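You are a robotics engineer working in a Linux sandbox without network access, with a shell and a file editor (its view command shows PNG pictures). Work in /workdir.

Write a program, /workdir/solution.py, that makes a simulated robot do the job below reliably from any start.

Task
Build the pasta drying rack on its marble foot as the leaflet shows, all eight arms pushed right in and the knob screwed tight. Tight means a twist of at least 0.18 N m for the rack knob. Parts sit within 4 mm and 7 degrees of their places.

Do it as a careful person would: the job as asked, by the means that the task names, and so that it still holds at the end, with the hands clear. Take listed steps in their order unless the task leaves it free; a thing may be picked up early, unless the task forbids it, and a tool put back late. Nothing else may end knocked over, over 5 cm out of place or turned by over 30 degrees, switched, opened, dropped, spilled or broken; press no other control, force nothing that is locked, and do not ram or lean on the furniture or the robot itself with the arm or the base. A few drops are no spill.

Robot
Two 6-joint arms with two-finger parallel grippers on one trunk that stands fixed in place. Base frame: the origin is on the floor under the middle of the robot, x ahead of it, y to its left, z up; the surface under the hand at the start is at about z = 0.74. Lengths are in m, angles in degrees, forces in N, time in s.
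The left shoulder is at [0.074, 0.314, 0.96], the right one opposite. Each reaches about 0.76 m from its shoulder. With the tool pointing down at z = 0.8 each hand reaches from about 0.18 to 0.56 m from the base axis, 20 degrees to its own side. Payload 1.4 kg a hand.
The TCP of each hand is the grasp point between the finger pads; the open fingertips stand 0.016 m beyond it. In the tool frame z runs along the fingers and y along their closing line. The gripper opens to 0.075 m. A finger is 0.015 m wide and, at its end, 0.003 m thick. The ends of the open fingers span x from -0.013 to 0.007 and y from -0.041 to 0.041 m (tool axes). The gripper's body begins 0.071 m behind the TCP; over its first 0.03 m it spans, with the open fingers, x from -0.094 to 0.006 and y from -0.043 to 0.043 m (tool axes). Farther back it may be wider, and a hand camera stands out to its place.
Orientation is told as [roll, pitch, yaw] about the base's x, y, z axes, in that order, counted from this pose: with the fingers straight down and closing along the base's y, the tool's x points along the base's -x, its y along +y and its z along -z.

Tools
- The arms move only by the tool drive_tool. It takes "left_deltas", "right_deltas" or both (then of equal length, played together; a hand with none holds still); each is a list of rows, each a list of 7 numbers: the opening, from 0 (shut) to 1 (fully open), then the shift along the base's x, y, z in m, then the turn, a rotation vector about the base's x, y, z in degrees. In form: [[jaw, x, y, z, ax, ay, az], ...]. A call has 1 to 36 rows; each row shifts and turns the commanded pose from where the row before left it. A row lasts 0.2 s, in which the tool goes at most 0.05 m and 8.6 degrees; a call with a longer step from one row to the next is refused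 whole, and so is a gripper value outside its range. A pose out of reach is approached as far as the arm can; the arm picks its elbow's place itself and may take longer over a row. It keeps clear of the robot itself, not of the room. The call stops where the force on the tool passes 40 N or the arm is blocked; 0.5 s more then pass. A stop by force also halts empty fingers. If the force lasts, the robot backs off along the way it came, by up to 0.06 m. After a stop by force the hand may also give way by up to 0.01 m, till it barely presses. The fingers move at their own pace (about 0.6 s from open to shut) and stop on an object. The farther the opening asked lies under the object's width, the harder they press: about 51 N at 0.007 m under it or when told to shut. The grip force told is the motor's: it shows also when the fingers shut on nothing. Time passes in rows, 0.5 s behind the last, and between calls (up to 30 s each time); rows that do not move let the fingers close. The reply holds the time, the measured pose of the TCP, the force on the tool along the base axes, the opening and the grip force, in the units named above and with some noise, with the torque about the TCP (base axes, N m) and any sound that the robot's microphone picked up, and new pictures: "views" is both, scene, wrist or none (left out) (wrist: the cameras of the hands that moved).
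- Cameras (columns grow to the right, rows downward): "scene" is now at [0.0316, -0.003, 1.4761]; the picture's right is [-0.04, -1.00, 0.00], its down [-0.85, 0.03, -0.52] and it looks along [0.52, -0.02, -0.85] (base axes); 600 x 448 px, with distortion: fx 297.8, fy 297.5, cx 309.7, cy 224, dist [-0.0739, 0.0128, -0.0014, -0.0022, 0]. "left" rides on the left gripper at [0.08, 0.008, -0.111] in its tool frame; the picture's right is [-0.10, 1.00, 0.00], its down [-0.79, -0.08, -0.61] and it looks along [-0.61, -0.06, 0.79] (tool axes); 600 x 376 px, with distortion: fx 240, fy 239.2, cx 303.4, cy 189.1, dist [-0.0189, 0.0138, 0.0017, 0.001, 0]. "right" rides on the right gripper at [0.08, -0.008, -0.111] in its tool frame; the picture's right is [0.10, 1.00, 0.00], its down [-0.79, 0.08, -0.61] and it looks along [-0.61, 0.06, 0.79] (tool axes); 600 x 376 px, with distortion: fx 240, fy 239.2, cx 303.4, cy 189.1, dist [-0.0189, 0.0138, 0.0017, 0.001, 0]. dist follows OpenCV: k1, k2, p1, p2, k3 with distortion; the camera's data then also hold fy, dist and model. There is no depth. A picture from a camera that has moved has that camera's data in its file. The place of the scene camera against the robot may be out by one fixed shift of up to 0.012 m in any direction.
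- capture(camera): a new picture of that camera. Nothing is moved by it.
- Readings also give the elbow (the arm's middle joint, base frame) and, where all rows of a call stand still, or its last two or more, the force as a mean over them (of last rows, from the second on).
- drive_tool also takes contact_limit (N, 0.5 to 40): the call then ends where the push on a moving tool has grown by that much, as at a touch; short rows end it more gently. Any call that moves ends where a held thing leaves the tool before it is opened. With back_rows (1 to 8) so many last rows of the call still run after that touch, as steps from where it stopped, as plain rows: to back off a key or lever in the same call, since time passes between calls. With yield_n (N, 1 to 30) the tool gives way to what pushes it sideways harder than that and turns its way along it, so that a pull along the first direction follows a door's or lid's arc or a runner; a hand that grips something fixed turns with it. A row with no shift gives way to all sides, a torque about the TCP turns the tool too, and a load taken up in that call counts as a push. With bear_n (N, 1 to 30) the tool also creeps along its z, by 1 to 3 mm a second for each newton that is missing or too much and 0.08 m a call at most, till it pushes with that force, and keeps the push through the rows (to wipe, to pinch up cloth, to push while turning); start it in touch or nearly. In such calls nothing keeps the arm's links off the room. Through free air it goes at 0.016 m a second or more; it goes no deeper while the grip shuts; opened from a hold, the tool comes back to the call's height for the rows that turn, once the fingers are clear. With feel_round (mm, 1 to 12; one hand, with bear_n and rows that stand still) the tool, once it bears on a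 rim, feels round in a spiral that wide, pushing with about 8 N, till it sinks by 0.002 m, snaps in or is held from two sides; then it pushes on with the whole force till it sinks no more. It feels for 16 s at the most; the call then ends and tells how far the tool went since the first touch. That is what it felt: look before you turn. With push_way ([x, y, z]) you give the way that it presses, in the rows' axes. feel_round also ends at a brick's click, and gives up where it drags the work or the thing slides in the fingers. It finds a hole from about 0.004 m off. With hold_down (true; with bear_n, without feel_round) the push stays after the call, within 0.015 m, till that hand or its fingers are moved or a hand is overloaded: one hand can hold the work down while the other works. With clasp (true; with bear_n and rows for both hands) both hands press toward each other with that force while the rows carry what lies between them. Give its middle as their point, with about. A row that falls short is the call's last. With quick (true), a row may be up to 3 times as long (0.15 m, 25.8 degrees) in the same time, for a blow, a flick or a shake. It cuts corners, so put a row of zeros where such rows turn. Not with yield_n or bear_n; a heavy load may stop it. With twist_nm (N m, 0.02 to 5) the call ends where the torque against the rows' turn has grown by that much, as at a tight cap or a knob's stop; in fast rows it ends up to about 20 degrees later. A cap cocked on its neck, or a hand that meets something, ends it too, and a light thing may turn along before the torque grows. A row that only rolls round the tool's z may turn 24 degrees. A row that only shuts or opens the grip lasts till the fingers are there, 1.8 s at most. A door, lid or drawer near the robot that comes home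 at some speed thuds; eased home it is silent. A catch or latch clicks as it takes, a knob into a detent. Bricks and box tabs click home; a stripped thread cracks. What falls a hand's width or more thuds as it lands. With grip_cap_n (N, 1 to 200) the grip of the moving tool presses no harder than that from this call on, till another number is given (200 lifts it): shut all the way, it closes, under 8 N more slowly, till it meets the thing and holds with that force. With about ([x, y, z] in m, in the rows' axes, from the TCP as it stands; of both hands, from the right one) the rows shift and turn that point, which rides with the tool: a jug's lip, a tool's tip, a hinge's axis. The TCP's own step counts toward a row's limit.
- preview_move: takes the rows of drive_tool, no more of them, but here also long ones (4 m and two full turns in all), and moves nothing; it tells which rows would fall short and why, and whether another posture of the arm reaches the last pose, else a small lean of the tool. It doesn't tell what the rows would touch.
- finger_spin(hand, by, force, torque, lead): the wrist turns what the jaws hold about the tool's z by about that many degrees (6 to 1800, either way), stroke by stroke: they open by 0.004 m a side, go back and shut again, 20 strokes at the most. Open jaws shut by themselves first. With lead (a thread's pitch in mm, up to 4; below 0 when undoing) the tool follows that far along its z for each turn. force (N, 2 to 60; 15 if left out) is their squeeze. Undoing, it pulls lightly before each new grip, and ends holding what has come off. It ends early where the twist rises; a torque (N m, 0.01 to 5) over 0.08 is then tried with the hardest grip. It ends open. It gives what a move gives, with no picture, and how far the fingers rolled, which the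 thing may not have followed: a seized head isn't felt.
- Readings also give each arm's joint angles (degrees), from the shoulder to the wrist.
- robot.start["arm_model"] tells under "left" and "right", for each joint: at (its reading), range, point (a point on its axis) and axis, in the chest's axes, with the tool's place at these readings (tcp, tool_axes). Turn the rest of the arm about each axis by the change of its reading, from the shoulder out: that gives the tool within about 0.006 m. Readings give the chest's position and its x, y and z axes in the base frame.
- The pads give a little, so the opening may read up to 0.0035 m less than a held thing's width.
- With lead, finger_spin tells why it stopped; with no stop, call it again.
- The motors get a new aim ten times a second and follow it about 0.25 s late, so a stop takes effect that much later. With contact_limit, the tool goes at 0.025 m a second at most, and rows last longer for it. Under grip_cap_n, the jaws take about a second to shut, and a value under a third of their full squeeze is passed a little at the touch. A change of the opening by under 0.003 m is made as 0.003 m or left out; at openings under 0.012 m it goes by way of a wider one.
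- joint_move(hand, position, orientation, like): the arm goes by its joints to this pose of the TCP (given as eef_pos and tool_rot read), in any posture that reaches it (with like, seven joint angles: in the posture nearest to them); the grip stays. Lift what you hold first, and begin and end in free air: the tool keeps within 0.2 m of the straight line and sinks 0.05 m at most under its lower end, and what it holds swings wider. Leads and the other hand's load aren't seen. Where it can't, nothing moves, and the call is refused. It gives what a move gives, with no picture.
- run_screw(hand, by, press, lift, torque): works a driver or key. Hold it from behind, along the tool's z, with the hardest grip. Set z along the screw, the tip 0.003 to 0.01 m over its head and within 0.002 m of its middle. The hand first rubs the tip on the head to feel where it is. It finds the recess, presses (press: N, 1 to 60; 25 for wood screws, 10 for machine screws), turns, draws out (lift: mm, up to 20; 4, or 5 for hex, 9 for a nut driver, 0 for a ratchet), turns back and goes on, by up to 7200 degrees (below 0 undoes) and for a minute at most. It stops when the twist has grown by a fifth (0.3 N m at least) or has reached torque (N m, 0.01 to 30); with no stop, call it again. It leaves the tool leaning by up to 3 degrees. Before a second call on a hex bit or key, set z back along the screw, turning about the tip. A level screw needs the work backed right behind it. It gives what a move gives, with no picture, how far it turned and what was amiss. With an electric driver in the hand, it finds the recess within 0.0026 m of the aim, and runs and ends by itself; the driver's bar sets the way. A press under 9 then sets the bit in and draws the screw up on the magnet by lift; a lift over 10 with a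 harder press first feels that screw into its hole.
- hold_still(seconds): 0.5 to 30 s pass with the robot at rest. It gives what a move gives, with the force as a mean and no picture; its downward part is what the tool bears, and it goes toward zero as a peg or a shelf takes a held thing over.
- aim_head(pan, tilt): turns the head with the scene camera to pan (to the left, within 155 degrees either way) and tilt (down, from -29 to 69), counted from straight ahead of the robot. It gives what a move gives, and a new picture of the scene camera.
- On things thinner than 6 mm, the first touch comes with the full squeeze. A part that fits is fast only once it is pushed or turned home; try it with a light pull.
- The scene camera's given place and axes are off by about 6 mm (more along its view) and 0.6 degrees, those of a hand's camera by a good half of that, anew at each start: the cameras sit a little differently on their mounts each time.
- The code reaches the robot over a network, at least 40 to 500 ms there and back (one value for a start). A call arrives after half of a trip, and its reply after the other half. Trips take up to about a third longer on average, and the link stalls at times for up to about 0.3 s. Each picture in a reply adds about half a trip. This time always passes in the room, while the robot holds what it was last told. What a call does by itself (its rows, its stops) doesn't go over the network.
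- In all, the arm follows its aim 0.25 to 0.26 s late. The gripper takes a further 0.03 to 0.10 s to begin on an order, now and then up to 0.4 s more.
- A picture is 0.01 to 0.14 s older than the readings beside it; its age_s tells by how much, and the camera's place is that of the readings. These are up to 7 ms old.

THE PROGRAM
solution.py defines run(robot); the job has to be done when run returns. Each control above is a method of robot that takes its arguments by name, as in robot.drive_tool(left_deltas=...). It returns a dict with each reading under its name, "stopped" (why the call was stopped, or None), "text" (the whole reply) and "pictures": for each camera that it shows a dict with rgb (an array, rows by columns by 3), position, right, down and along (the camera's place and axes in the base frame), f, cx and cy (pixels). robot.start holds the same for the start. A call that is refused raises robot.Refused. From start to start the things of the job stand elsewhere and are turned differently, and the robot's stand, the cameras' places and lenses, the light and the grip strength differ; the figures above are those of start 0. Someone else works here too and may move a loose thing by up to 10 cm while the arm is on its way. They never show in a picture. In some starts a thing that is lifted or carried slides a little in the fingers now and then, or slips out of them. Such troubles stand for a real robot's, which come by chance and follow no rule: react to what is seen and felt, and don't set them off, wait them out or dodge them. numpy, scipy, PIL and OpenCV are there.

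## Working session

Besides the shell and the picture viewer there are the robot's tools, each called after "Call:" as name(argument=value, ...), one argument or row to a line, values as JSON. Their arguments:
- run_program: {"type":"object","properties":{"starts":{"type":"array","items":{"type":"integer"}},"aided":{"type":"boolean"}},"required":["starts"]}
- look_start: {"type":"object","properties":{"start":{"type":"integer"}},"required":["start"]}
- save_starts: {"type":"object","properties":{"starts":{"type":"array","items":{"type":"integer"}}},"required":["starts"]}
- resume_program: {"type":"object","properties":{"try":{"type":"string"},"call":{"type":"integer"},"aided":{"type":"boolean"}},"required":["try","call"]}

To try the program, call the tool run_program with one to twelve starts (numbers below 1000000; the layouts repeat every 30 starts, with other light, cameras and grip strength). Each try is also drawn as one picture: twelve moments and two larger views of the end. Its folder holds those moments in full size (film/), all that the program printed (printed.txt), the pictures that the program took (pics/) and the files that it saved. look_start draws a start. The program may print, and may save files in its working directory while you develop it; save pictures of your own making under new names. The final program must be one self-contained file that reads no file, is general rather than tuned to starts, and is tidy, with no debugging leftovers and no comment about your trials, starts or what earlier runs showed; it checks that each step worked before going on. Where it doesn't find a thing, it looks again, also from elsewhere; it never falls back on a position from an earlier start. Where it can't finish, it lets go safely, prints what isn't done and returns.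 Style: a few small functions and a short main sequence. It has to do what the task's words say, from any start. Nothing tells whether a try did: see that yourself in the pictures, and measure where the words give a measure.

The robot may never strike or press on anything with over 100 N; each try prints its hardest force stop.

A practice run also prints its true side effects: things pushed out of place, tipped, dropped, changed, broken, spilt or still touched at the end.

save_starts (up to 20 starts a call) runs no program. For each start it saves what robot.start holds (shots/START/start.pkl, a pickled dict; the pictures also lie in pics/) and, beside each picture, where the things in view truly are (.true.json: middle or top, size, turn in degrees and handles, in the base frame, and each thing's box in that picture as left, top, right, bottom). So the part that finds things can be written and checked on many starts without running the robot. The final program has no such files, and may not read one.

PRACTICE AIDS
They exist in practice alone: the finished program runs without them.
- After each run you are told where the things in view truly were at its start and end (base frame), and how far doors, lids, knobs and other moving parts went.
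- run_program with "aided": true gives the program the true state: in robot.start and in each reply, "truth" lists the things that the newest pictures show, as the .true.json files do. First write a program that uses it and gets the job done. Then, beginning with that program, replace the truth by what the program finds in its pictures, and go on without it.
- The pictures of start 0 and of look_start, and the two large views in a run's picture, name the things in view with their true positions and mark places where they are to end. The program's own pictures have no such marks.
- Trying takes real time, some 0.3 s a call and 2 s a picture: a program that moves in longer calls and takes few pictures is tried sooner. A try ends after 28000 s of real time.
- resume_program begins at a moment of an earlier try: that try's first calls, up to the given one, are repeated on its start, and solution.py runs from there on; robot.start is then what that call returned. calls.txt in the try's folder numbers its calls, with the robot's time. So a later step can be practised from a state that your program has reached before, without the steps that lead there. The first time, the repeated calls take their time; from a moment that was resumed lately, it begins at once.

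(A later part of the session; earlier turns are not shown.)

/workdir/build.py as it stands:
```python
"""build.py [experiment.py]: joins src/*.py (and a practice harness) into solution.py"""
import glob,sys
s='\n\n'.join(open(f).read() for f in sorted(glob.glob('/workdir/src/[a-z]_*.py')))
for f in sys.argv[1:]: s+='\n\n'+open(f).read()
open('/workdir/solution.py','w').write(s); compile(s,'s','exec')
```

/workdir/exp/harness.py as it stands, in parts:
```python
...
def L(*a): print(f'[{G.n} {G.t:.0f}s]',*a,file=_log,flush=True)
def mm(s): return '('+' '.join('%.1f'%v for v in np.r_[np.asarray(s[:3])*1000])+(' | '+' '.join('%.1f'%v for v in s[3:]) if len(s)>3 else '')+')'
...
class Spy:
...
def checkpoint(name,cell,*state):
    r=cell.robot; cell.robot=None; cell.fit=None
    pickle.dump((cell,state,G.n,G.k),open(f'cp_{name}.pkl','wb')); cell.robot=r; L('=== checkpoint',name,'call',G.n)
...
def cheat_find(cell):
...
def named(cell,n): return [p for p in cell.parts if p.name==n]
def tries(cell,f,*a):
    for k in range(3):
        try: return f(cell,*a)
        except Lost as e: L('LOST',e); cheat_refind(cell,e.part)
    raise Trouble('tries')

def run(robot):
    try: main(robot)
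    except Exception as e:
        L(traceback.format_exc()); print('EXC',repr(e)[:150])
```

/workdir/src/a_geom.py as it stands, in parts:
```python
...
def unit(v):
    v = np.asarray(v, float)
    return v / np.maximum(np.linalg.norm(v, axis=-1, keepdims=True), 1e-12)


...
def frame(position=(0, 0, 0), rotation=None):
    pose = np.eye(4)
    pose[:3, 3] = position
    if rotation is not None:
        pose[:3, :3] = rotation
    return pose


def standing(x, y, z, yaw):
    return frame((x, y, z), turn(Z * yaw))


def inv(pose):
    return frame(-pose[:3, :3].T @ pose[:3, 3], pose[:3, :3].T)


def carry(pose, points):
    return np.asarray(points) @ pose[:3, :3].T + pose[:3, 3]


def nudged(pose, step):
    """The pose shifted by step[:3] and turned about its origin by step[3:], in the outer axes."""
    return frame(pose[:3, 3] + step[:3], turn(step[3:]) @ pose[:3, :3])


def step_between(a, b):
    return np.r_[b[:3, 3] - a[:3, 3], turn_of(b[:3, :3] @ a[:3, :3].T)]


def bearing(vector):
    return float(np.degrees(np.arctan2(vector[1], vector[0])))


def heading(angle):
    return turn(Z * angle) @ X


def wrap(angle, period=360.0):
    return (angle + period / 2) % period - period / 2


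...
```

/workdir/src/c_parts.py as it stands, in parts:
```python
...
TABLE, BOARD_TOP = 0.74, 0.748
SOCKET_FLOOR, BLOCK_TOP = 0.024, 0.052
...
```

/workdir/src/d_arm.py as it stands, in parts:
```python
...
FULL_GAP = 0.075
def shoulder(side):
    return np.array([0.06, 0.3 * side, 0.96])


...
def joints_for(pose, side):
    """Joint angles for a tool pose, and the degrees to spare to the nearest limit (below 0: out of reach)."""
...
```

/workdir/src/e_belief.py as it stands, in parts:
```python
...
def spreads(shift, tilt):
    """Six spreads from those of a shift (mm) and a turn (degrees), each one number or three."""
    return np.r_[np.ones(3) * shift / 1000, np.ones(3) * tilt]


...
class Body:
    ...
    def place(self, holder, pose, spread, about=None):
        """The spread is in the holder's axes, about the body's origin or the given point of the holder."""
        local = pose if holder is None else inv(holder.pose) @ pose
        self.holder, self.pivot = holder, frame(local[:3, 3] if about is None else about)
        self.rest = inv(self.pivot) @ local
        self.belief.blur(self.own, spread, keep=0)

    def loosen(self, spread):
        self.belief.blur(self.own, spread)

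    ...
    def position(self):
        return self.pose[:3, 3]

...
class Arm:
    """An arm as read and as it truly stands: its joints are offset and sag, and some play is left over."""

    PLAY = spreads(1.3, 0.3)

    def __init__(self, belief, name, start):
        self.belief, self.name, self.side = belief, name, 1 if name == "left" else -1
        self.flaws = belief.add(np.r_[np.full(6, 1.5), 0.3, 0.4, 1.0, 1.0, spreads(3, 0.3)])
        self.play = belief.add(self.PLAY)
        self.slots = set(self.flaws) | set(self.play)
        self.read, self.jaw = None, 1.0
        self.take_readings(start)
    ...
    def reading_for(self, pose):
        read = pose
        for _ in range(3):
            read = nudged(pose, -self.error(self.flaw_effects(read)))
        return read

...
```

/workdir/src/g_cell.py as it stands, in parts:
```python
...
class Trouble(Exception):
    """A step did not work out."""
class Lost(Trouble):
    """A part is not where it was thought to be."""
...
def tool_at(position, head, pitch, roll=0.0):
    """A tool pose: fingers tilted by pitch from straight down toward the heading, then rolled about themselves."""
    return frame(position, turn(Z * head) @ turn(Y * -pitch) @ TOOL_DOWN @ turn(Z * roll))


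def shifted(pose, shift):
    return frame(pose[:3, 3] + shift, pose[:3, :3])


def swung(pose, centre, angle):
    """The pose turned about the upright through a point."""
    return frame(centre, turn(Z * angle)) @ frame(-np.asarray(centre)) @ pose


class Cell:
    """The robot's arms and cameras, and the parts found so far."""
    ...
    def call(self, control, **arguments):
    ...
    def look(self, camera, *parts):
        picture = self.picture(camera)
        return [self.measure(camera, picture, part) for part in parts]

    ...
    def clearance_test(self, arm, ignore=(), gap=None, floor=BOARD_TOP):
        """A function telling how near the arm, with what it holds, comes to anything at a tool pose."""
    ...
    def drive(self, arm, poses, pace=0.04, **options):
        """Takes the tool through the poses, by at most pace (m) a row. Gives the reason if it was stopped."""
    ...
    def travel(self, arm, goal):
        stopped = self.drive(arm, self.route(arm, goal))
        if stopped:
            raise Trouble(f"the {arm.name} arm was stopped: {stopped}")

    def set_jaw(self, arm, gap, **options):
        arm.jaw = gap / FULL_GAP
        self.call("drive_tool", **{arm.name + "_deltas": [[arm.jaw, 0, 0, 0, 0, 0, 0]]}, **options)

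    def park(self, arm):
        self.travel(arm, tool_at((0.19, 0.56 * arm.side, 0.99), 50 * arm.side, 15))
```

```bash
cd /workdir; tail -n 3 runs/012_start140/log.txt | cut -c1-200; python3 - <<'E'
s=open('/workdir/exp/harness.py').read()
s=s.replace('''def run(robot):
    try: main(robot)
    except Exception as e:''','''class Watchdog(BaseException): pass
def _alarm(*a): raise Watchdog()
def run(robot):
    import signal,threading
    signal.signal(signal.SIGALRM,_alarm); signal.alarm(globals().get('LIMIT',1500))
    t=threading.Timer(globals().get('LIMIT',1500)+60,lambda:os._exit(1)); t.daemon=True; t.start()
    try: main(robot)
    except (Exception,Watchdog) as e:''')
open('/workdir/exp/harness.py','w').write(s)
s=open('/workdir/src/e_belief.py').read()
s=s.replace("PLAY = spreads(1.3, 0.3)","PLAY = spreads(1.6, 0.35)")
open('/workdir/src/e_belief.py','w').write(s)
E
cat > src/h_hand.py <<'E'
# ---------------------------------------------------------------- taking and bringing things

IN_HAND = spreads(np.array([1.2, 0.3, 1.2]), np.array([0.4, 1.5, 0.4]))
SLIDE = spreads(np.array([2.0, 0.0, 2.0]), np.array([0.0, 3.0, 0.0]))


def bearing_from(arm, point):
    return bearing(point - shoulder(arm.side))


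def spare(arm, pose):
    return joints_for(arm.reading_for(pose), arm.side)[1]


def watching(point, head, pitch, distance, roll=0.0):
    """A tool pose that has the point in plain view of the hand's camera, that far ahead of the fingers."""
    return tool_at(point, head, pitch, roll) @ frame(-Z * distance)


def cheapest(cell, arm, options, ignore=(), gap=None, floor=BOARD_TOP, margin=0.002):
    """Of (cost, poses, choice) options, the choice whose poses are all in reach and have room, at least cost."""
    clearance, best = cell.clearance_test(arm, ignore, gap, floor), (np.inf, None)
    for cost, poses, choice in sorted(options, key=lambda option: option[0]):
        if cost >= best[0]:
            break
        if min(joints_for(pose, arm.side)[1] for pose in poses) > -4:
            reach = min(spare(arm, pose) for pose in poses)
            if reach > 2:
                room = min(clearance(pose) for pose in poses)
                cost += 3 * max(0, 12 - reach) + 1e4 * max(0, margin - room) + 500 * max(0, margin + 0.012 - room)
                best = min(best, (cost, choice), key=lambda pair: pair[0])
    if best[1] is None:
        raise Trouble(f"the {arm.name} arm cannot reach that far")
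    return best[1]


def glide(cell, arm, pose, pace=0.015):
    stopped = cell.drive(arm, [pose], pace)
    if stopped:
        raise Trouble(f"the {arm.name} arm was stopped: {stopped}")


def settle(cell, arm, goal, within=0.0007):
    """Creeps to a goal, since the soft joints leave the tool a little short of its command."""
    for _ in range(4):
        miss = step_between(arm.pose, goal)
        if np.linalg.norm(miss[:3]) < within and np.linalg.norm(miss[3:]) < 700 * within:
            return
        glide(cell, arm, goal)


def close_in(cell, arm, part, grip, gap, way=Z, others=()):
    """Brings the open fingers around a part from the given side, looking on the way."""
    arm.jaw = gap / FULL_GAP
    cell.travel(arm, shifted(part.pose @ grip, way * 0.07))
    for distance in (0.03, 0.002):
        if not any(cell.look(arm.camera, *others, part)):
            raise Lost(part)
        glide(cell, arm, shifted(part.pose @ grip, way * distance))
    settle(cell, arm, part.pose @ grip, 0.0013)


def shut_on(cell, arm, part, grip, width):
    """Shuts the fingers on a part, which they centre and square between them."""
    off = step_between(np.eye(4), inv(arm.pose) @ part.pose @ grip) * [1, 0, 1, 0, 1, 0]
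    cell.set_jaw(arm, 0.0)
    if abs(arm.gap - width) > 0.004:
        cell.set_jaw(arm, min(width + 0.015, FULL_GAP))
        raise Lost(part)
    part.place(arm, arm.pose @ nudged(np.eye(4), off) @ inv(grip), IN_HAND, about=(0, 0, 0))


def take(cell, arm, part, grips, width, gap):
    """Picks a part up by the best of the (cost, tool pose) grips."""
    options = [(cost, [shifted(pose, Z * up) for up in (0, 0.03, 0.07)], pose) for cost, pose in grips]
    grip = inv(part.pose) @ cheapest(cell, arm, options, [part], gap, part.floor)
    close_in(cell, arm, part, grip, gap)
    shut_on(cell, arm, part, grip, width)
    glide(cell, arm, shifted(arm.pose, Z * 0.06), 0.012)
    cell.look(arm.camera, part)


def tool_for(arm, part, pose):
    """Where the tool must be for the part that it holds to be at that pose."""
    return pose @ inv(part.pose) @ arm.pose


def watch(cell, arm, point, head, pitch):
    """Puts an idle hand where its camera sees the point from about that direction."""
    options = [(abs(swing) + abs(tilt) + 400 * far, [pose], pose)
               for swing in (0, -15, 15, -30, 30, 45) for tilt in (0, -10, 10, 20) for far in (0.14, 0.17, 0.2)
               for pose in [watching(point, head + swing, pitch + tilt, far)]]
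    arm.jaw = 1.0
    cell.travel(arm, cheapest(cell, arm, options, gap=FULL_GAP, margin=0.03))


def line_up(cell, arm, part, target, goal_of, lift, cameras, within=0.0008):
    """Holds a part that far short of its goal, until the cameras agree that it is in line."""
    for attempt in range(4):
        settle(cell, arm, shifted(tool_for(arm, part, goal_of()), lift))
        for camera in cameras:
            cell.look(camera, *target, part)
        miss = step_between(part.pose, shifted(goal_of(), lift))
        if np.linalg.norm(np.cross(miss[:3], unit(lift))) < within and np.linalg.norm(miss[3:]) < 1.2:
            return
E
cat > src/i_job.py <<'E'
# ---------------------------------------------------------------- the steps of the job

ON_TABLE = spreads(np.array([1.5, 1.5, 0.3]), np.array([0.1, 0.1, 1.0]))
SEATED = spreads(np.array([0.3, 0.3, 0.3]), np.array([0.3, 0.3, 2.0]))


def calibrate(cell, arm, foot):
    """Learns the arm's flaws from pictures of the foot in different postures."""
    for swing, pitch, roll, distance in ((0, 45, 0, 0.17), (40, 60, 30, 0.14), (-40, 60, -30, 0.14),
                                         (0, 75, 0, 0.28), (-25, 30, 50, 0.13), (25, 35, -50, 0.2)):
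        centre = foot.position + Z * BLOCK_TOP
        pose = watching(centre, bearing_from(arm, centre) + swing, pitch, distance, roll)
        if spare(arm, pose) > 4:
            cell.travel(arm, pose)
            if not cell.look(arm.camera, foot)[0]:
                raise Lost(foot)


def yaw_of(part):
    return bearing(part.pose[:3, 0])


def stand_up(part, height, spread):
    """Notes that a part stands upright on the table where it is."""
    part.place(None, standing(*part.position[:2], height, yaw_of(part)), spread)


def move_foot(cell, foot, site):
    """Slides the foot to where both hands can work on it."""
    arm = min(cell.arms, key=lambda arm: np.linalg.norm(foot.position - shoulder(arm.side)) + 0.08 * arm.side)
    angle = wrap(bearing_from(cell.right, site) - yaw_of(foot), 90)
    options = []
    for head in yaw_of(foot) + np.arange(0, 360, 90):
        for pitch in (25, 35, 45, 52):
            start = tool_at(foot.position + Z * 0.046, head, pitch)
            end = tool_at(site + Z * 0.046, head + angle, pitch)
            options.append((pitch / 5, [start, shifted(start, Z * 0.07), end, shifted(end, Z * 0.07)], start))
    grip = inv(foot.pose) @ cheapest(cell, arm, options, [foot], FULL_GAP)
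    close_in(cell, arm, foot, grip, FULL_GAP)
    shut_on(cell, arm, foot, grip, 0.056)
    cell.look(arm.camera, foot)
    glide(cell, arm, shifted(swung(arm.pose, foot.position, angle), (site - foot.position) * [1, 1, 0]), 0.012)
    glide(cell, arm, arm.pose @ frame(Z * 0.0001))
    stand_up(foot, TABLE, 2 * ON_TABLE)
    cell.set_jaw(arm, FULL_GAP)
    glide(cell, arm, shifted(arm.pose, Z * 0.07))
    if not cell.look(arm.camera, foot)[0]:
        raise Lost(foot)


def nearest_fit(base, part, arm, height, period, head):
    """The upright pose over a base, turned as the fit allows, that brings the holding hand nearest to a heading."""
    seats = [standing(0, 0, height, angle) for angle in range(0, 360, period)]
    return min(seats, key=lambda seat: abs(wrap(bearing(-tool_for(arm, part, base.pose @ seat)[:3, 0]
                                                        + tool_for(arm, part, base.pose @ seat)[:3, 2]) - head)))


def fit_post(cell, foot, post):
    arm, head = cell.right, bearing(post.pose[:3, 2])
    take(cell, arm, post, [(abs(along - 0.118) * 1000 + abs(pitch) + gap * -200,
                            tool_at(carry(post.pose, Z * along) + Z * 0.001, head, pitch))
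                           for along in (0.105, 0.112, 0.118, 0.125, 0.135) for pitch in (0, 6) for gap in (0.042,)],
         0.028, 0.042)
    seat = nearest_fit(foot, post, arm, SOCKET_FLOOR, 90, bearing_from(arm, foot.position))
    cell.travel(arm, shifted(tool_for(arm, post, foot.pose @ seat), Z * 0.06))
    watch(cell, cell.left, foot.position + Z * 0.085, bearing_from(arm, foot.position) - 90, 40)
    post.loosen(SLIDE)
    for camera in (cell.left.camera, arm.camera):
        cell.look(camera, foot, post)
    line_up(cell, arm, post, [foot], lambda: foot.pose @ seat, Z * 0.034, [cell.left.camera])
    return seat
E
cat > exp/e4.py <<'E'
def main(robot):
    cell=Cell(Spy(robot)); cheat_find(cell); foot,post=named(cell,'marble foot')[0],named(cell,'rack post')[0]
    for a in cell.arms:
        tries(cell,calibrate,a,foot)
        if a is cell.left: cell.park(a)
    y=(post.position[1]+named(cell,'rack arm')[2].position[1]-0.05)/2
    site=np.array([0.06+np.sqrt(0.47**2-(y+0.3)**2),y,TABLE])
    tries(cell,move_foot,foot,site); checkpoint('foot',cell)
    seat=tries(cell,fit_post,foot,post); checkpoint('hover',cell,seat)
    a=cell.right
    cell.drive(a,[shifted(tool_for(a,post,foot.pose@seat),-Z*0.004)],0.005,contact_limit=8)
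    cell.look(cell.left.camera,foot,post); L('left to go',mm(step_between(post.pose,foot.pose@seat)))
    for f in (10,20,30):
        o=cell.call('drive_tool',right_deltas=[[0,0,0,0,0,0,0]]*10,bear_n=f,push_way=[0,0,-1]); L(o['text'][-500:])
        cell.look(cell.left.camera,foot,post); L('left to go',mm(step_between(post.pose,foot.pose@seat)))
    post.place(foot,foot.pose@seat,SEATED*2)
    cell.set_jaw(a,0.06); glide(cell,a,a.pose@frame(-Z*0.06)); cell.look(a.camera,foot,post); cell.look(cell.left.camera,foot,post)
    L('post in foot',mm(step_between(foot.pose@seat,post.pose))); checkpoint('post',cell)
E
python3 build.py exp/harness.py exp/e4.py
```

```text
[164 456s] #90 right sees marble foot: True q0.86 n286 |x|0.6 step (-0.4 -2.2 -2.2 | -0.2 0.1 -0.1) est-true (-4.5 4.3 0.0) yaw -92.0 tilt 0
[165 461s]     R 20r (-28.3 227.2 -77.7 | -41.5 -4.2 -19.4) -> (422.8 -3.7 922.6) F[-1.07, -1.42, -0.55] T[0.02, 0.03, -0.02] gap 0.0749    
[166 461s] #91 right sees marble foot: True q0.81 n350 |x|0.6 step (0.9 -0.6 0.6 | -0.1 0.1 0.1) est-true (-4.5 4.4 0.0) yaw -92.0 tilt 0
```

Call:
run_program(
  starts=[144,145],
  aided=true,
)

```text
start 144: the program ran to its end; ended at 166 s after 73 calls; force stops 0; side effects: none; picture: runs/013_start144/film.png
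truly, at the start (base frame, m): marble foot middle [0.545, -0.059, 0.766], turned -51.0 degrees; rack post middle [0.515, -0.375, 0.772], turned -95.0 degrees; light hub middle [0.65, -0.521, 0.763], turned 151.0 degrees; rack arm middle [0.383, 0.22, 0.764], turned -93.0 degrees; rack arm middle [0.418, 0.218, 0.764], turned -93.0 degrees; rack arm middle [0.458, 0.216, 0.764], turned -93.0 degrees; rack arm middle [0.496, 0.213, 0.764], turned -93.0 degrees; dark hub middle [0.539, -0.523, 0.763], turned -95.0 degrees; rack arm middle [0.534, 0.211, 0.764], turned -93.0 degrees; rack arm middle [0.572, 0.209, 0.764], turned -93.0 degrees; rack arm middle [0.61, 0.207, 0.764], turned -93.0 degrees; rack arm middle [0.648, 0.205, 0.764], turned -93.0 degrees; wooden spacer middle [0.562, -0.288, 0.76], turned -143.0 degrees; wooden washer middle [0.465, -0.507, 0.76], turned 85.0 degrees; rack knob middle [0.37, -0.493, 0.763], turned -17.0 degrees; hub board middle [0.509, -0.45, 0.753], turned -95.0 degrees
truly, at the end (base frame, m): marble foot middle [0.49, -0.095, 0.766], turned -64.0 degrees; rack post middle [0.49, -0.096, 0.906], turned -64.0 degrees; light hub middle [0.65, -0.521, 0.763], turned 151.0 degrees; rack arm middle [0.383, 0.22, 0.764], turned -93.0 degrees; rack arm middle [0.418, 0.218, 0.764], turned -93.0 degrees; rack arm middle [0.458, 0.216, 0.764], turned -93.0 degrees; rack arm middle [0.496, 0.213, 0.764], turned -93.0 degrees; dark hub middle [0.539, -0.523, 0.763], turned -95.0 degrees; rack arm middle [0.648, 0.205, 0.764], turned -93.0 degrees; wooden spacer middle [0.562, -0.288, 0.76], turned -143.0 degrees; wooden washer middle [0.465, -0.507, 0.76], turned 85.0 degrees; rack knob middle [0.37, -0.493, 0.763], turned -17.0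 degrees; arm board middle [0.514, 0.212, 0.751], turned -93.0 degrees; hub board middle [0.509, -0.45, 0.753], turned -95.0 degrees; leaflet middle [0.87, 0.103, 0.873], turned -107.0 degrees

start 145: the program ran to its end; ended at 168 s after 72 calls; force stops 0; side effects: none; picture: runs/013_start145/film.png
truly, at the start (base frame, m): marble foot middle [0.595, -0.13, 0.766], turned -85.0 degrees; rack post middle [0.487, -0.305, 0.772], turned -91.0 degrees; light hub middle [0.739, -0.36, 0.755], turned 133.0 degrees; rack arm middle [0.369, 0.17, 0.764], turned -92.0 degrees; rack arm middle [0.405, 0.168, 0.764], turned -92.0 degrees; rack arm middle [0.445, 0.167, 0.764], turned -92.0 degrees; rack arm middle [0.483, 0.165, 0.764], turned -92.0 degrees; dark hub middle [0.52, -0.45, 0.763], turned -91.0 degrees; rack arm middle [0.521, 0.163, 0.764], turned -92.0 degrees; rack arm middle [0.559, 0.162, 0.764], turned -92.0 degrees; rack arm middle [0.597, 0.16, 0.764], turned -92.0 degrees; rack arm middle [0.635, 0.159, 0.764], turned -92.0 degrees; wooden spacer middle [0.523, -0.364, 0.768], turned 4.0 degrees; wooden washer middle [0.445, -0.439, 0.76], turned 89.0 degrees; rack knob middle [0.365, -0.469, 0.763], turned -68.0 degrees; hub board middle [0.486, -0.38, 0.753], turned -91.0 degrees
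truly, at the end (base frame, m): marble foot middle [0.495, -0.097, 0.766], turned -66.0 degrees; rack post middle [0.495, -0.097, 0.906], turned -67.0 degrees; light hub middle [0.739, -0.36, 0.755], turned 133.0 degrees; rack arm middle [0.369, 0.17, 0.764], turned -92.0 degrees; rack arm middle [0.405, 0.168, 0.764], turned -92.0 degrees; rack arm middle [0.445, 0.167, 0.764], turned -92.0 degrees; rack arm middle [0.483, 0.165, 0.764], turned -92.0 degrees; dark hub middle [0.52, -0.45, 0.763], turned -91.0 degrees; rack arm middle [0.521, 0.163, 0.764], turned -92.0 degrees; wooden spacer middle [0.523, -0.364, 0.768], turned 4.0 degrees; wooden washer middle [0.445, -0.439, 0.76], turned 89.0 degrees; rack knob middle [0.365, -0.469, 0.763], turned -68.0 degrees; arm board middle [0.501, 0.164, 0.751], turned -92.0 degrees; hub board middle [0.486, -0.38, 0.753], turned -91.0 degrees
```

```bash
cd /workdir; for d in runs/013*4; do echo $d; tail -n +43 $d/log.txt | cut -c1-230; done
```

```text
runs/013_start144
[28 97s]     R 29r (-3.6 -86.8 53.3 | -40.8 -30.6 135.0) -> (476.3 -142.6 960.9) F[0.53, 1.13, -0.6] T[-0.04, -0.03, -0.02] gap 0.075    
[29 97s] #26 right sees marble foot: True q0.79 n335 |x|0.5 step (0.8 0.8 0.4 | -0.0 -0.1 0.2) est-true (3.3 -3.5 -0.0) yaw -51.0 tilt 0
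[30 102s]     R 20r (73.0 87.8 -100.1 | 11.2 26.0 -54.6) -> (549.3 -54.6 861.7) F[-8.15, -4.28, -0.24] T[0.03, -0.03, 0.01] gap 0.075    
[31 102s] #27 right sees marble foot: True q0.85 n295 |x|1.6 step (-2.6 0.9 -2.3 | 0.2 0.2 0.4) est-true (3.1 -3.7 -0.0) yaw -51.0 tilt 0
[32 104s]     R 5r (-3.0 -0.3 -42.9 | -0.2 0.6 -0.3) -> (545.5 -55.6 819.2) F[-2.93, -1.5, 1.4] T[0.01, -0.01, 0.01] gap 0.075    
[33 104s] #28 right sees marble foot: True q0.84 n276 |x|1.0 step (-0.1 0.4 0.5 | 0.2 -0.0 0.1) est-true (3.1 -3.7 -0.0) yaw -51.0 tilt 0
[34 106s]     R 4r (1.1 0.9 -27.8 | 0.3 -0.0 0.1) -> (547.2 -55.1 791.6) F[-1.52, -0.44, 1.69] T[0.0, 0.02, 0.0] gap 0.075    
[35 108s]     R 3r (-1.3 0.8 -1.6 | 0.3 -0.6 0.1) -> (544.8 -55.1 787.6) F[6.87, 2.79, -1.61] T[-0.02, 0.01, 0.01] gap 0.075    
[36 109s]     R 3r (1.1 0.8 2.4 | 0.1 -0.3 -0.1) -> (546.9 -53.8 790.8) F[-3.75, -1.71, -1.07] T[-0.02, -0.04, -0.03] gap 0.075    
[37 110s]     R 3r (-1.0 -0.5 -0.8 | -0.2 0.3 -0.1) -> (545.8 -54.0 789.9) F[4.97, 2.01, -0.72] T[-0.03, 0.0, -0.02] gap 0.075    
[38 112s]     R 1r (0.0 0.0 0.0 | 0.0 0.0 0.0) -> (545.5 -53.9 789.6) F[-5.96, -3.06, 0.05] T[0.19, -0.25, 0.07] gap 0.0559    
[39 112s] #29 right sees marble foot: True q0.74 n291 |x|1.4 step (1.5 0.2 0.4 | 0.6 -0.8 0.5) est-true (1.8 -3.0 0.5) yaw -51.0 tilt 0
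[40 115s]     R 9r (-61.8 -41.2 -0.6 | 0.3 0.4 -13.3) -> (489.6 -92.6 789.5) F[8.61, 4.43, -0.46] T[-0.24, 0.12, 0.12] gap 0.0559    
[41 116s]     R 3r (0.0 0.0 -0.1 | -0.0 -0.0 -0.0) -> (489.6 -92.7 789.4) F[7.69, 3.96, -0.08] T[-0.23, 0.25, 0.04] gap 0.0559    
[42 118s]     R 1r (0.0 0.0 0.0 | 0.0 0.0 0.0) -> (485.1 -95.2 787.7) F[5.57, 3.13, -4.22] T[-0.02, -0.1, 0.03] gap 0.075    
[43 120s]     R 7r (-0.4 -0.4 69.8 | -0.0 0.0 0.0) -> (484.1 -95.8 859.0) F[0.57, 0.33, -2.25] T[-0.02, -0.03, 0.0] gap 0.075    
[44 120s] #30 right sees marble foot: True q0.91 n294 |x|0.5 step (-1.4 0.1 0.3 | 0.1 0.1 -0.2) est-true (3.1 -4.6 0.0) yaw -64.0 tilt 0
[44 120s] === checkpoint foot call 44
[45 124s]     R 16r (10.7 -280.0 -16.1 | -4.8 24.7 -30.2) -> (495.0 -376.4 845.0) F[-7.31, 0.82, -0.66] T[0.01, 0.01, -0.07] gap 0.0418    
[46 124s] #31 right sees rack post: True q0.94 n225 |x|1.2 step (-4.3 -0.6 -0.1 | 0.0 0.2 0.0) est-true (-0.7 -6.1 0.0) yaw -95.0 tilt 90
[47 127s]     R 5r (-4.1 0.0 -41.9 | -0.1 0.3 0.2) -> (489.9 -375.8 803.5) F[-0.1, -0.08, 1.67] T[0.03, 0.0, 0.0] gap 0.0418    
[48 127s] #32 right sees rack post: True q0.98 n178 |x|0.5 step (-0.6 0.0 -0.2 | -0.0 -0.1 0.0) est-true (-1.0 -6.0 0.1) yaw -95.0 tilt 90
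[49 129s]     R 4r (0.8 -0.5 -27.9 | -0.1 -0.0 0.2) -> (489.7 -376.5 775.2) F[-1.48, 0.16, 2.07] T[-0.01, 0.04, 0.0] gap 0.0418    
[50 130s]     R 3r (1.2 0.4 -1.8 | -0.2 -0.1 0.2) -> (491.7 -376.3 773.9) F[-4.67, 0.48, 1.53] T[0.03, 0.02, 0.01] gap 0.0418    
[51 131s]     R 1r (0.0 0.0 0.0 | 0.0 0.0 0.0) -> (491.7 -376.6 774.0) F[-3.39, 0.24, 1.05] T[-0.02, -0.04, -0.03] gap 0.0274    
[52 133s]     R 7r (-0.3 -0.0 59.9 | 0.0 0.0 -0.0) -> (492.1 -375.3 830.1) F[0.78, -0.08, -3.06] T[-0.01, -0.01, 0.01] gap 0.0274    
[53 133s] #33 right sees rack post: True q0.92 n98 |x|0.8 step (-0.3 0.0 1.4 | 0.1 0.5 -0.2) est-true (-0.7 -5.3 0.4) yaw -95.0 tilt 90
[54 142s]     R 36r (79.4 199.7 146.2 | -17.7 -85.8 25.1) -> (571.8 -175.3 972.9) F[1.1, 0.4, -1.0] T[0.06, 0.12, 0.06] gap 0.0274    
[55 144s]     R 8r (-86.8 79.6 -24.1 | 2.4 -2.2 12.9) -> (483.3 -96.2 947.9) F[2.66, 1.34, -2.85] T[-0.03, 0.04, 0.0] gap 0.0274    
[56 152s]     L 36r (258.0 -531.6 -109.3 | -6.6 -42.2 -111.8) -> (442.6 19.8 879.7) F[0.3, 0.9, 3.3] T[0.06, 0.1, -0.06] gap 0.075    
[57 153s]     L 1r (0.0 0.0 0.0 | 0.0 0.0 0.0) -> (442.7 19.9 879.8) F[-0.16, 0.47, 1.37] T[0.02, 0.02, -0.02] gap 0.075    
[58 153s] #34 left sees marble foot: True q0.85 n220 |x|0.9 step (0.1 -0.5 -1.1 | 0.2 0.3 -0.1) est-true (3.4 -4.5 0.0) yaw -64.0 tilt 0
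[58 153s] #35 left sees rack post: True q0.98 n129 |x|0.6 step (2.0 0.8 1.9 | 0.2 -0.6 0.1) est-true (3.5 -2.3 -0.1) yaw -64.0 tilt 0
[59 153s] #36 right sees marble foot: None q0.00 n0 |x|0.0 step (0.0 0.0 0.0 | 0.0 0.0 0.0) est-true (3.3 -4.6 -0.0) yaw -64.0 tilt 0
[59 153s] #37 right sees rack post: True q0.86 n94 |x|0.2 step (-0.4 -0.2 -0.2 | -0.0 0.0 -0.0) est-true (2.7 -2.5 1.2) yaw -64.0 tilt 0
[60 156s]     R 4r (2.8 0.1 -24.7 | 0.5 -0.5 -0.0) -> (485.7 -96.3 924.1) F[-2.05, -0.89, 1.68] T[-0.07, 0.03, -0.02] gap 0.0274    
[61 156s] #38 left sees marble foot: True q0.89 n216 |x|0.5 step (0.0 -0.3 -0.2 | 0.0 0.1 -0.1) est-true (3.3 -4.6 -0.0) yaw -64.0 tilt 0
[61 156s] #39 left sees rack post: True q0.98 n159 |x|0.7 step (-0.4 0.5 0.5 | 0.0 -0.1 -0.0) est-true (3.3 -3.4 0.6) yaw -64.0 tilt 0
[61 156s] === checkpoint hover call 61
[62 158s]     R 10r (0.2 -0.3 -38.2 | 0.1 0.0 -0.0) -> (486.3 -96.1 914.9) F[2.9, 1.0, -0.8] T[0.12, -0.19, -0.04] gap 0.0274  {'contact_limit': 8} stopped in row 4 (right hand): the force on the tool changed by as much as was ask
[63 158s] #40 left sees marble foot: True q0.86 n202 |x|0.4 step (0.1 -0.3 -0.0 | -0.0 0.0 -0.1) est-true (3.4 -4.8 -0.0) yaw -64.0 tilt 0
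[63 158s] #41 left sees rack post: True q0.74 n151 |x|1.1 step (-0.4 -0.1 0.1 | -0.1 0.2 0.0) est-true (2.7 -3.1 0.6) yaw -63.0 tilt 1
[63 158s] left to go (-0.4 -0.7 -25.1 | 0.1 0.1 -0.0)
[64 160s]     R 10r (0.0 0.0 0.0 | 0.0 0.0 0.0) -> (487.2 -96.2 910.6) F[-1.17, -0.28, 3.06] T[0.09, -0.13, 0.0] gap 0.0274  {'bear_n': 10, 'push_way': [0, 0, -1]}  ['right hand out of reach, approached as far as the arm can: row 
[64 160s] 3, 0.0]
right_finger_gap: 0.0274
right_finger_force: 57.6
right_joint angles: [25.1, 30.6, 0.0, 145.3, -87.7, 88.0, -3.0]
right_elbow: [0.2001, -0.234, 1.1871]
right hand out of reach, approached as far as the arm can: row 2 (row 2: joint 4 at its end (1 is at the shoulder); short by 0.0 m and 0.0 degrees)
right joints allow a turn about the tool's z of: [10.0, 0.0]
chest position: [-0.0, 0.0001, 0.9599]
chest axes: [[1.0, 0.0, 0.0], [0.0, 1.0, 0.0], [0.0, 0.0, 1.0]]
head pan, tilt: [-8.0, 56.0]
[65 160s] #42 left sees marble foot: True q0.84 n206 |x|0.4 step (0.1 -0.3 -0.1 | 0.0 0.0 -0.0) est-true (3.5 -4.9 -0.1) yaw -64.0 tilt 0
[65 160s] #43 left sees rack post: True q0.95 n156 |x|1.6 step (-0.5 -0.1 0.2 | -0.1 0.3 0.1) est-true (2.7 -3.0 0.5) yaw -63.0 tilt 1
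[65 160s] left to go (-0.1 -0.5 -21.0 | 0.2 -0.4 -0.1)
[66 161s]     R 10r (0.0 0.0 0.0 | 0.0 0.0 0.0) -> (487.7 -95.6 908.9) F[-2.5, -0.9, 0.8] T[0.05, -0.12, 0.01] gap 0.0274  {'bear_n': 20, 'push_way': [0, 0, -1]}  ['right hand out of reach, approached as far as the arm can: row 1 
[66 161s] 2, 0.01]
right_finger_gap: 0.0274
right_finger_force: 57.9
right_joint angles: [25.1, 31.0, 0.0, 145.1, -87.7, 88.0, -3.0]
right_elbow: [0.201, -0.234, 1.1861]
right hand out of reach, approached as far as the arm can: row 1 (row 1: joint 4 at its end (1 is at the shoulder); short by 0.0 m and 0.0 degrees)
right joints allow a turn about the tool's z of: [10.0, 0.0]
chest position: [-0.0, 0.0001, 0.9599]
chest axes: [[1.0, 0.0, 0.0], [0.0, 1.0, 0.0], [0.0, 0.0, 1.0]]
head pan, tilt: [-8.0, 56.0]
[67 161s] #44 left sees marble foot: True q0.85 n207 |x|0.4 step (0.1 -0.1 -0.1 | 0.0 0.0 -0.0) est-true (3.4 -5.0 -0.1) yaw -64.0 tilt 0
[67 161s] #45 left sees rack post: True q0.99 n156 |x|1.1 step (-0.2 -0.0 0.0 | -0.1 0.2 0.0) est-true (3.2 -3.3 0.8) yaw -63.0 tilt 1
[67 161s] left to go (-0.2 -0.9 -19.4 | 0.4 -0.6 -0.2)
[68 162s]     R 10r (0.0 0.0 0.0 | 0.0 0.0 0.0) -> (487.7 -95.5 908.9) F[-2.1, -0.3, 0.8] T[0.02, -0.09, -0.01] gap 0.0274  {'bear_n': 30, 'push_way': [0, 0, -1]}  ['right hand out of reach, approached as far as the arm can: row 1
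[68 162s] , -0.01]
right_finger_gap: 0.0274
right_finger_force: 58.1
right_joint angles: [25.1, 31.0, 0.0, 145.0, -87.7, 88.0, -3.0]
right_elbow: [0.201, -0.234, 1.1861]
right hand out of reach, approached as far as the arm can: row 1 (row 1: joint 4 at its end (1 is at the shoulder); short by 0.0 m and 0.0 degrees)
right joints allow a turn about the tool's z of: [10.0, 0.0]
chest position: [-0.0, 0.0001, 0.9599]
chest axes: [[1.0, 0.0, 0.0], [0.0, 1.0, 0.0], [0.0, 0.0, 1.0]]
head pan, tilt: [-8.0, 56.0]
[69 162s] #46 left sees marble foot: True q0.86 n202 |x|0.4 step (0.1 -0.1 -0.1 | 0.0 0.0 -0.0) est-true (3.4 -5.1 -0.1) yaw -64.0 tilt 0
[69 162s] #47 left sees rack post: True q0.98 n155 |x|0.7 step (-0.1 -0.0 -0.0 | -0.0 0.1 -0.0) est-true (3.2 -3.1 0.8) yaw -63.0 tilt 1
[69 162s] left to go (-0.0 -1.1 -19.4 | 0.4 -0.6 -0.2)
[70 164s]     R 1r (0.0 0.0 0.0 | 0.0 0.0 0.0) -> (488.3 -95.0 909.9) F[-1.29, -0.14, -1.65] T[0.01, -0.02, 0.01] gap 0.0604    
[71 165s]     R 6r (-53.6 -26.8 0.1 | -0.0 0.0 0.0) -> (488.3 -95.0 910.0) F[0.1, -0.3, -1.0] T[0.0, 0.04, 0.02] gap 0.0604    ['right hand out of reach, approached as far as the arm can: row 1 (row 1: joint 4 at its end (1 is at 
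[72 165s] #48 right sees marble foot: None q0.00 n0 |x|0.0 step (0.0 0.0 0.0 | 0.0 0.0 0.0) est-true (3.4 -5.1 -0.1) yaw -64.0 tilt 0
[72 165s] #49 right sees rack post: True q0.81 n142 |x|2.2 step (-1.9 1.4 0.5 | 0.2 -0.5 0.0) est-true (1.3 -3.7 -0.4) yaw -64.0 tilt 0
[73 165s] #50 left sees marble foot: True q0.86 n188 |x|0.4 step (0.0 -0.2 -0.1 | 0.0 0.0 -0.0) est-true (3.4 -4.9 -0.1) yaw -64.0 tilt 0
[73 165s] #51 left sees rack post: True q0.91 n140 |x|2.2 step (0.4 0.2 0.5 | -0.2 0.5 -0.6) est-true (2.7 -3.1 0.0) yaw -64.0 tilt 0
[73 165s] post in foot (-0.3 0.3 0.6 | -0.3 -0.2 -0.6)
[73 165s] === checkpoint post call 73
```

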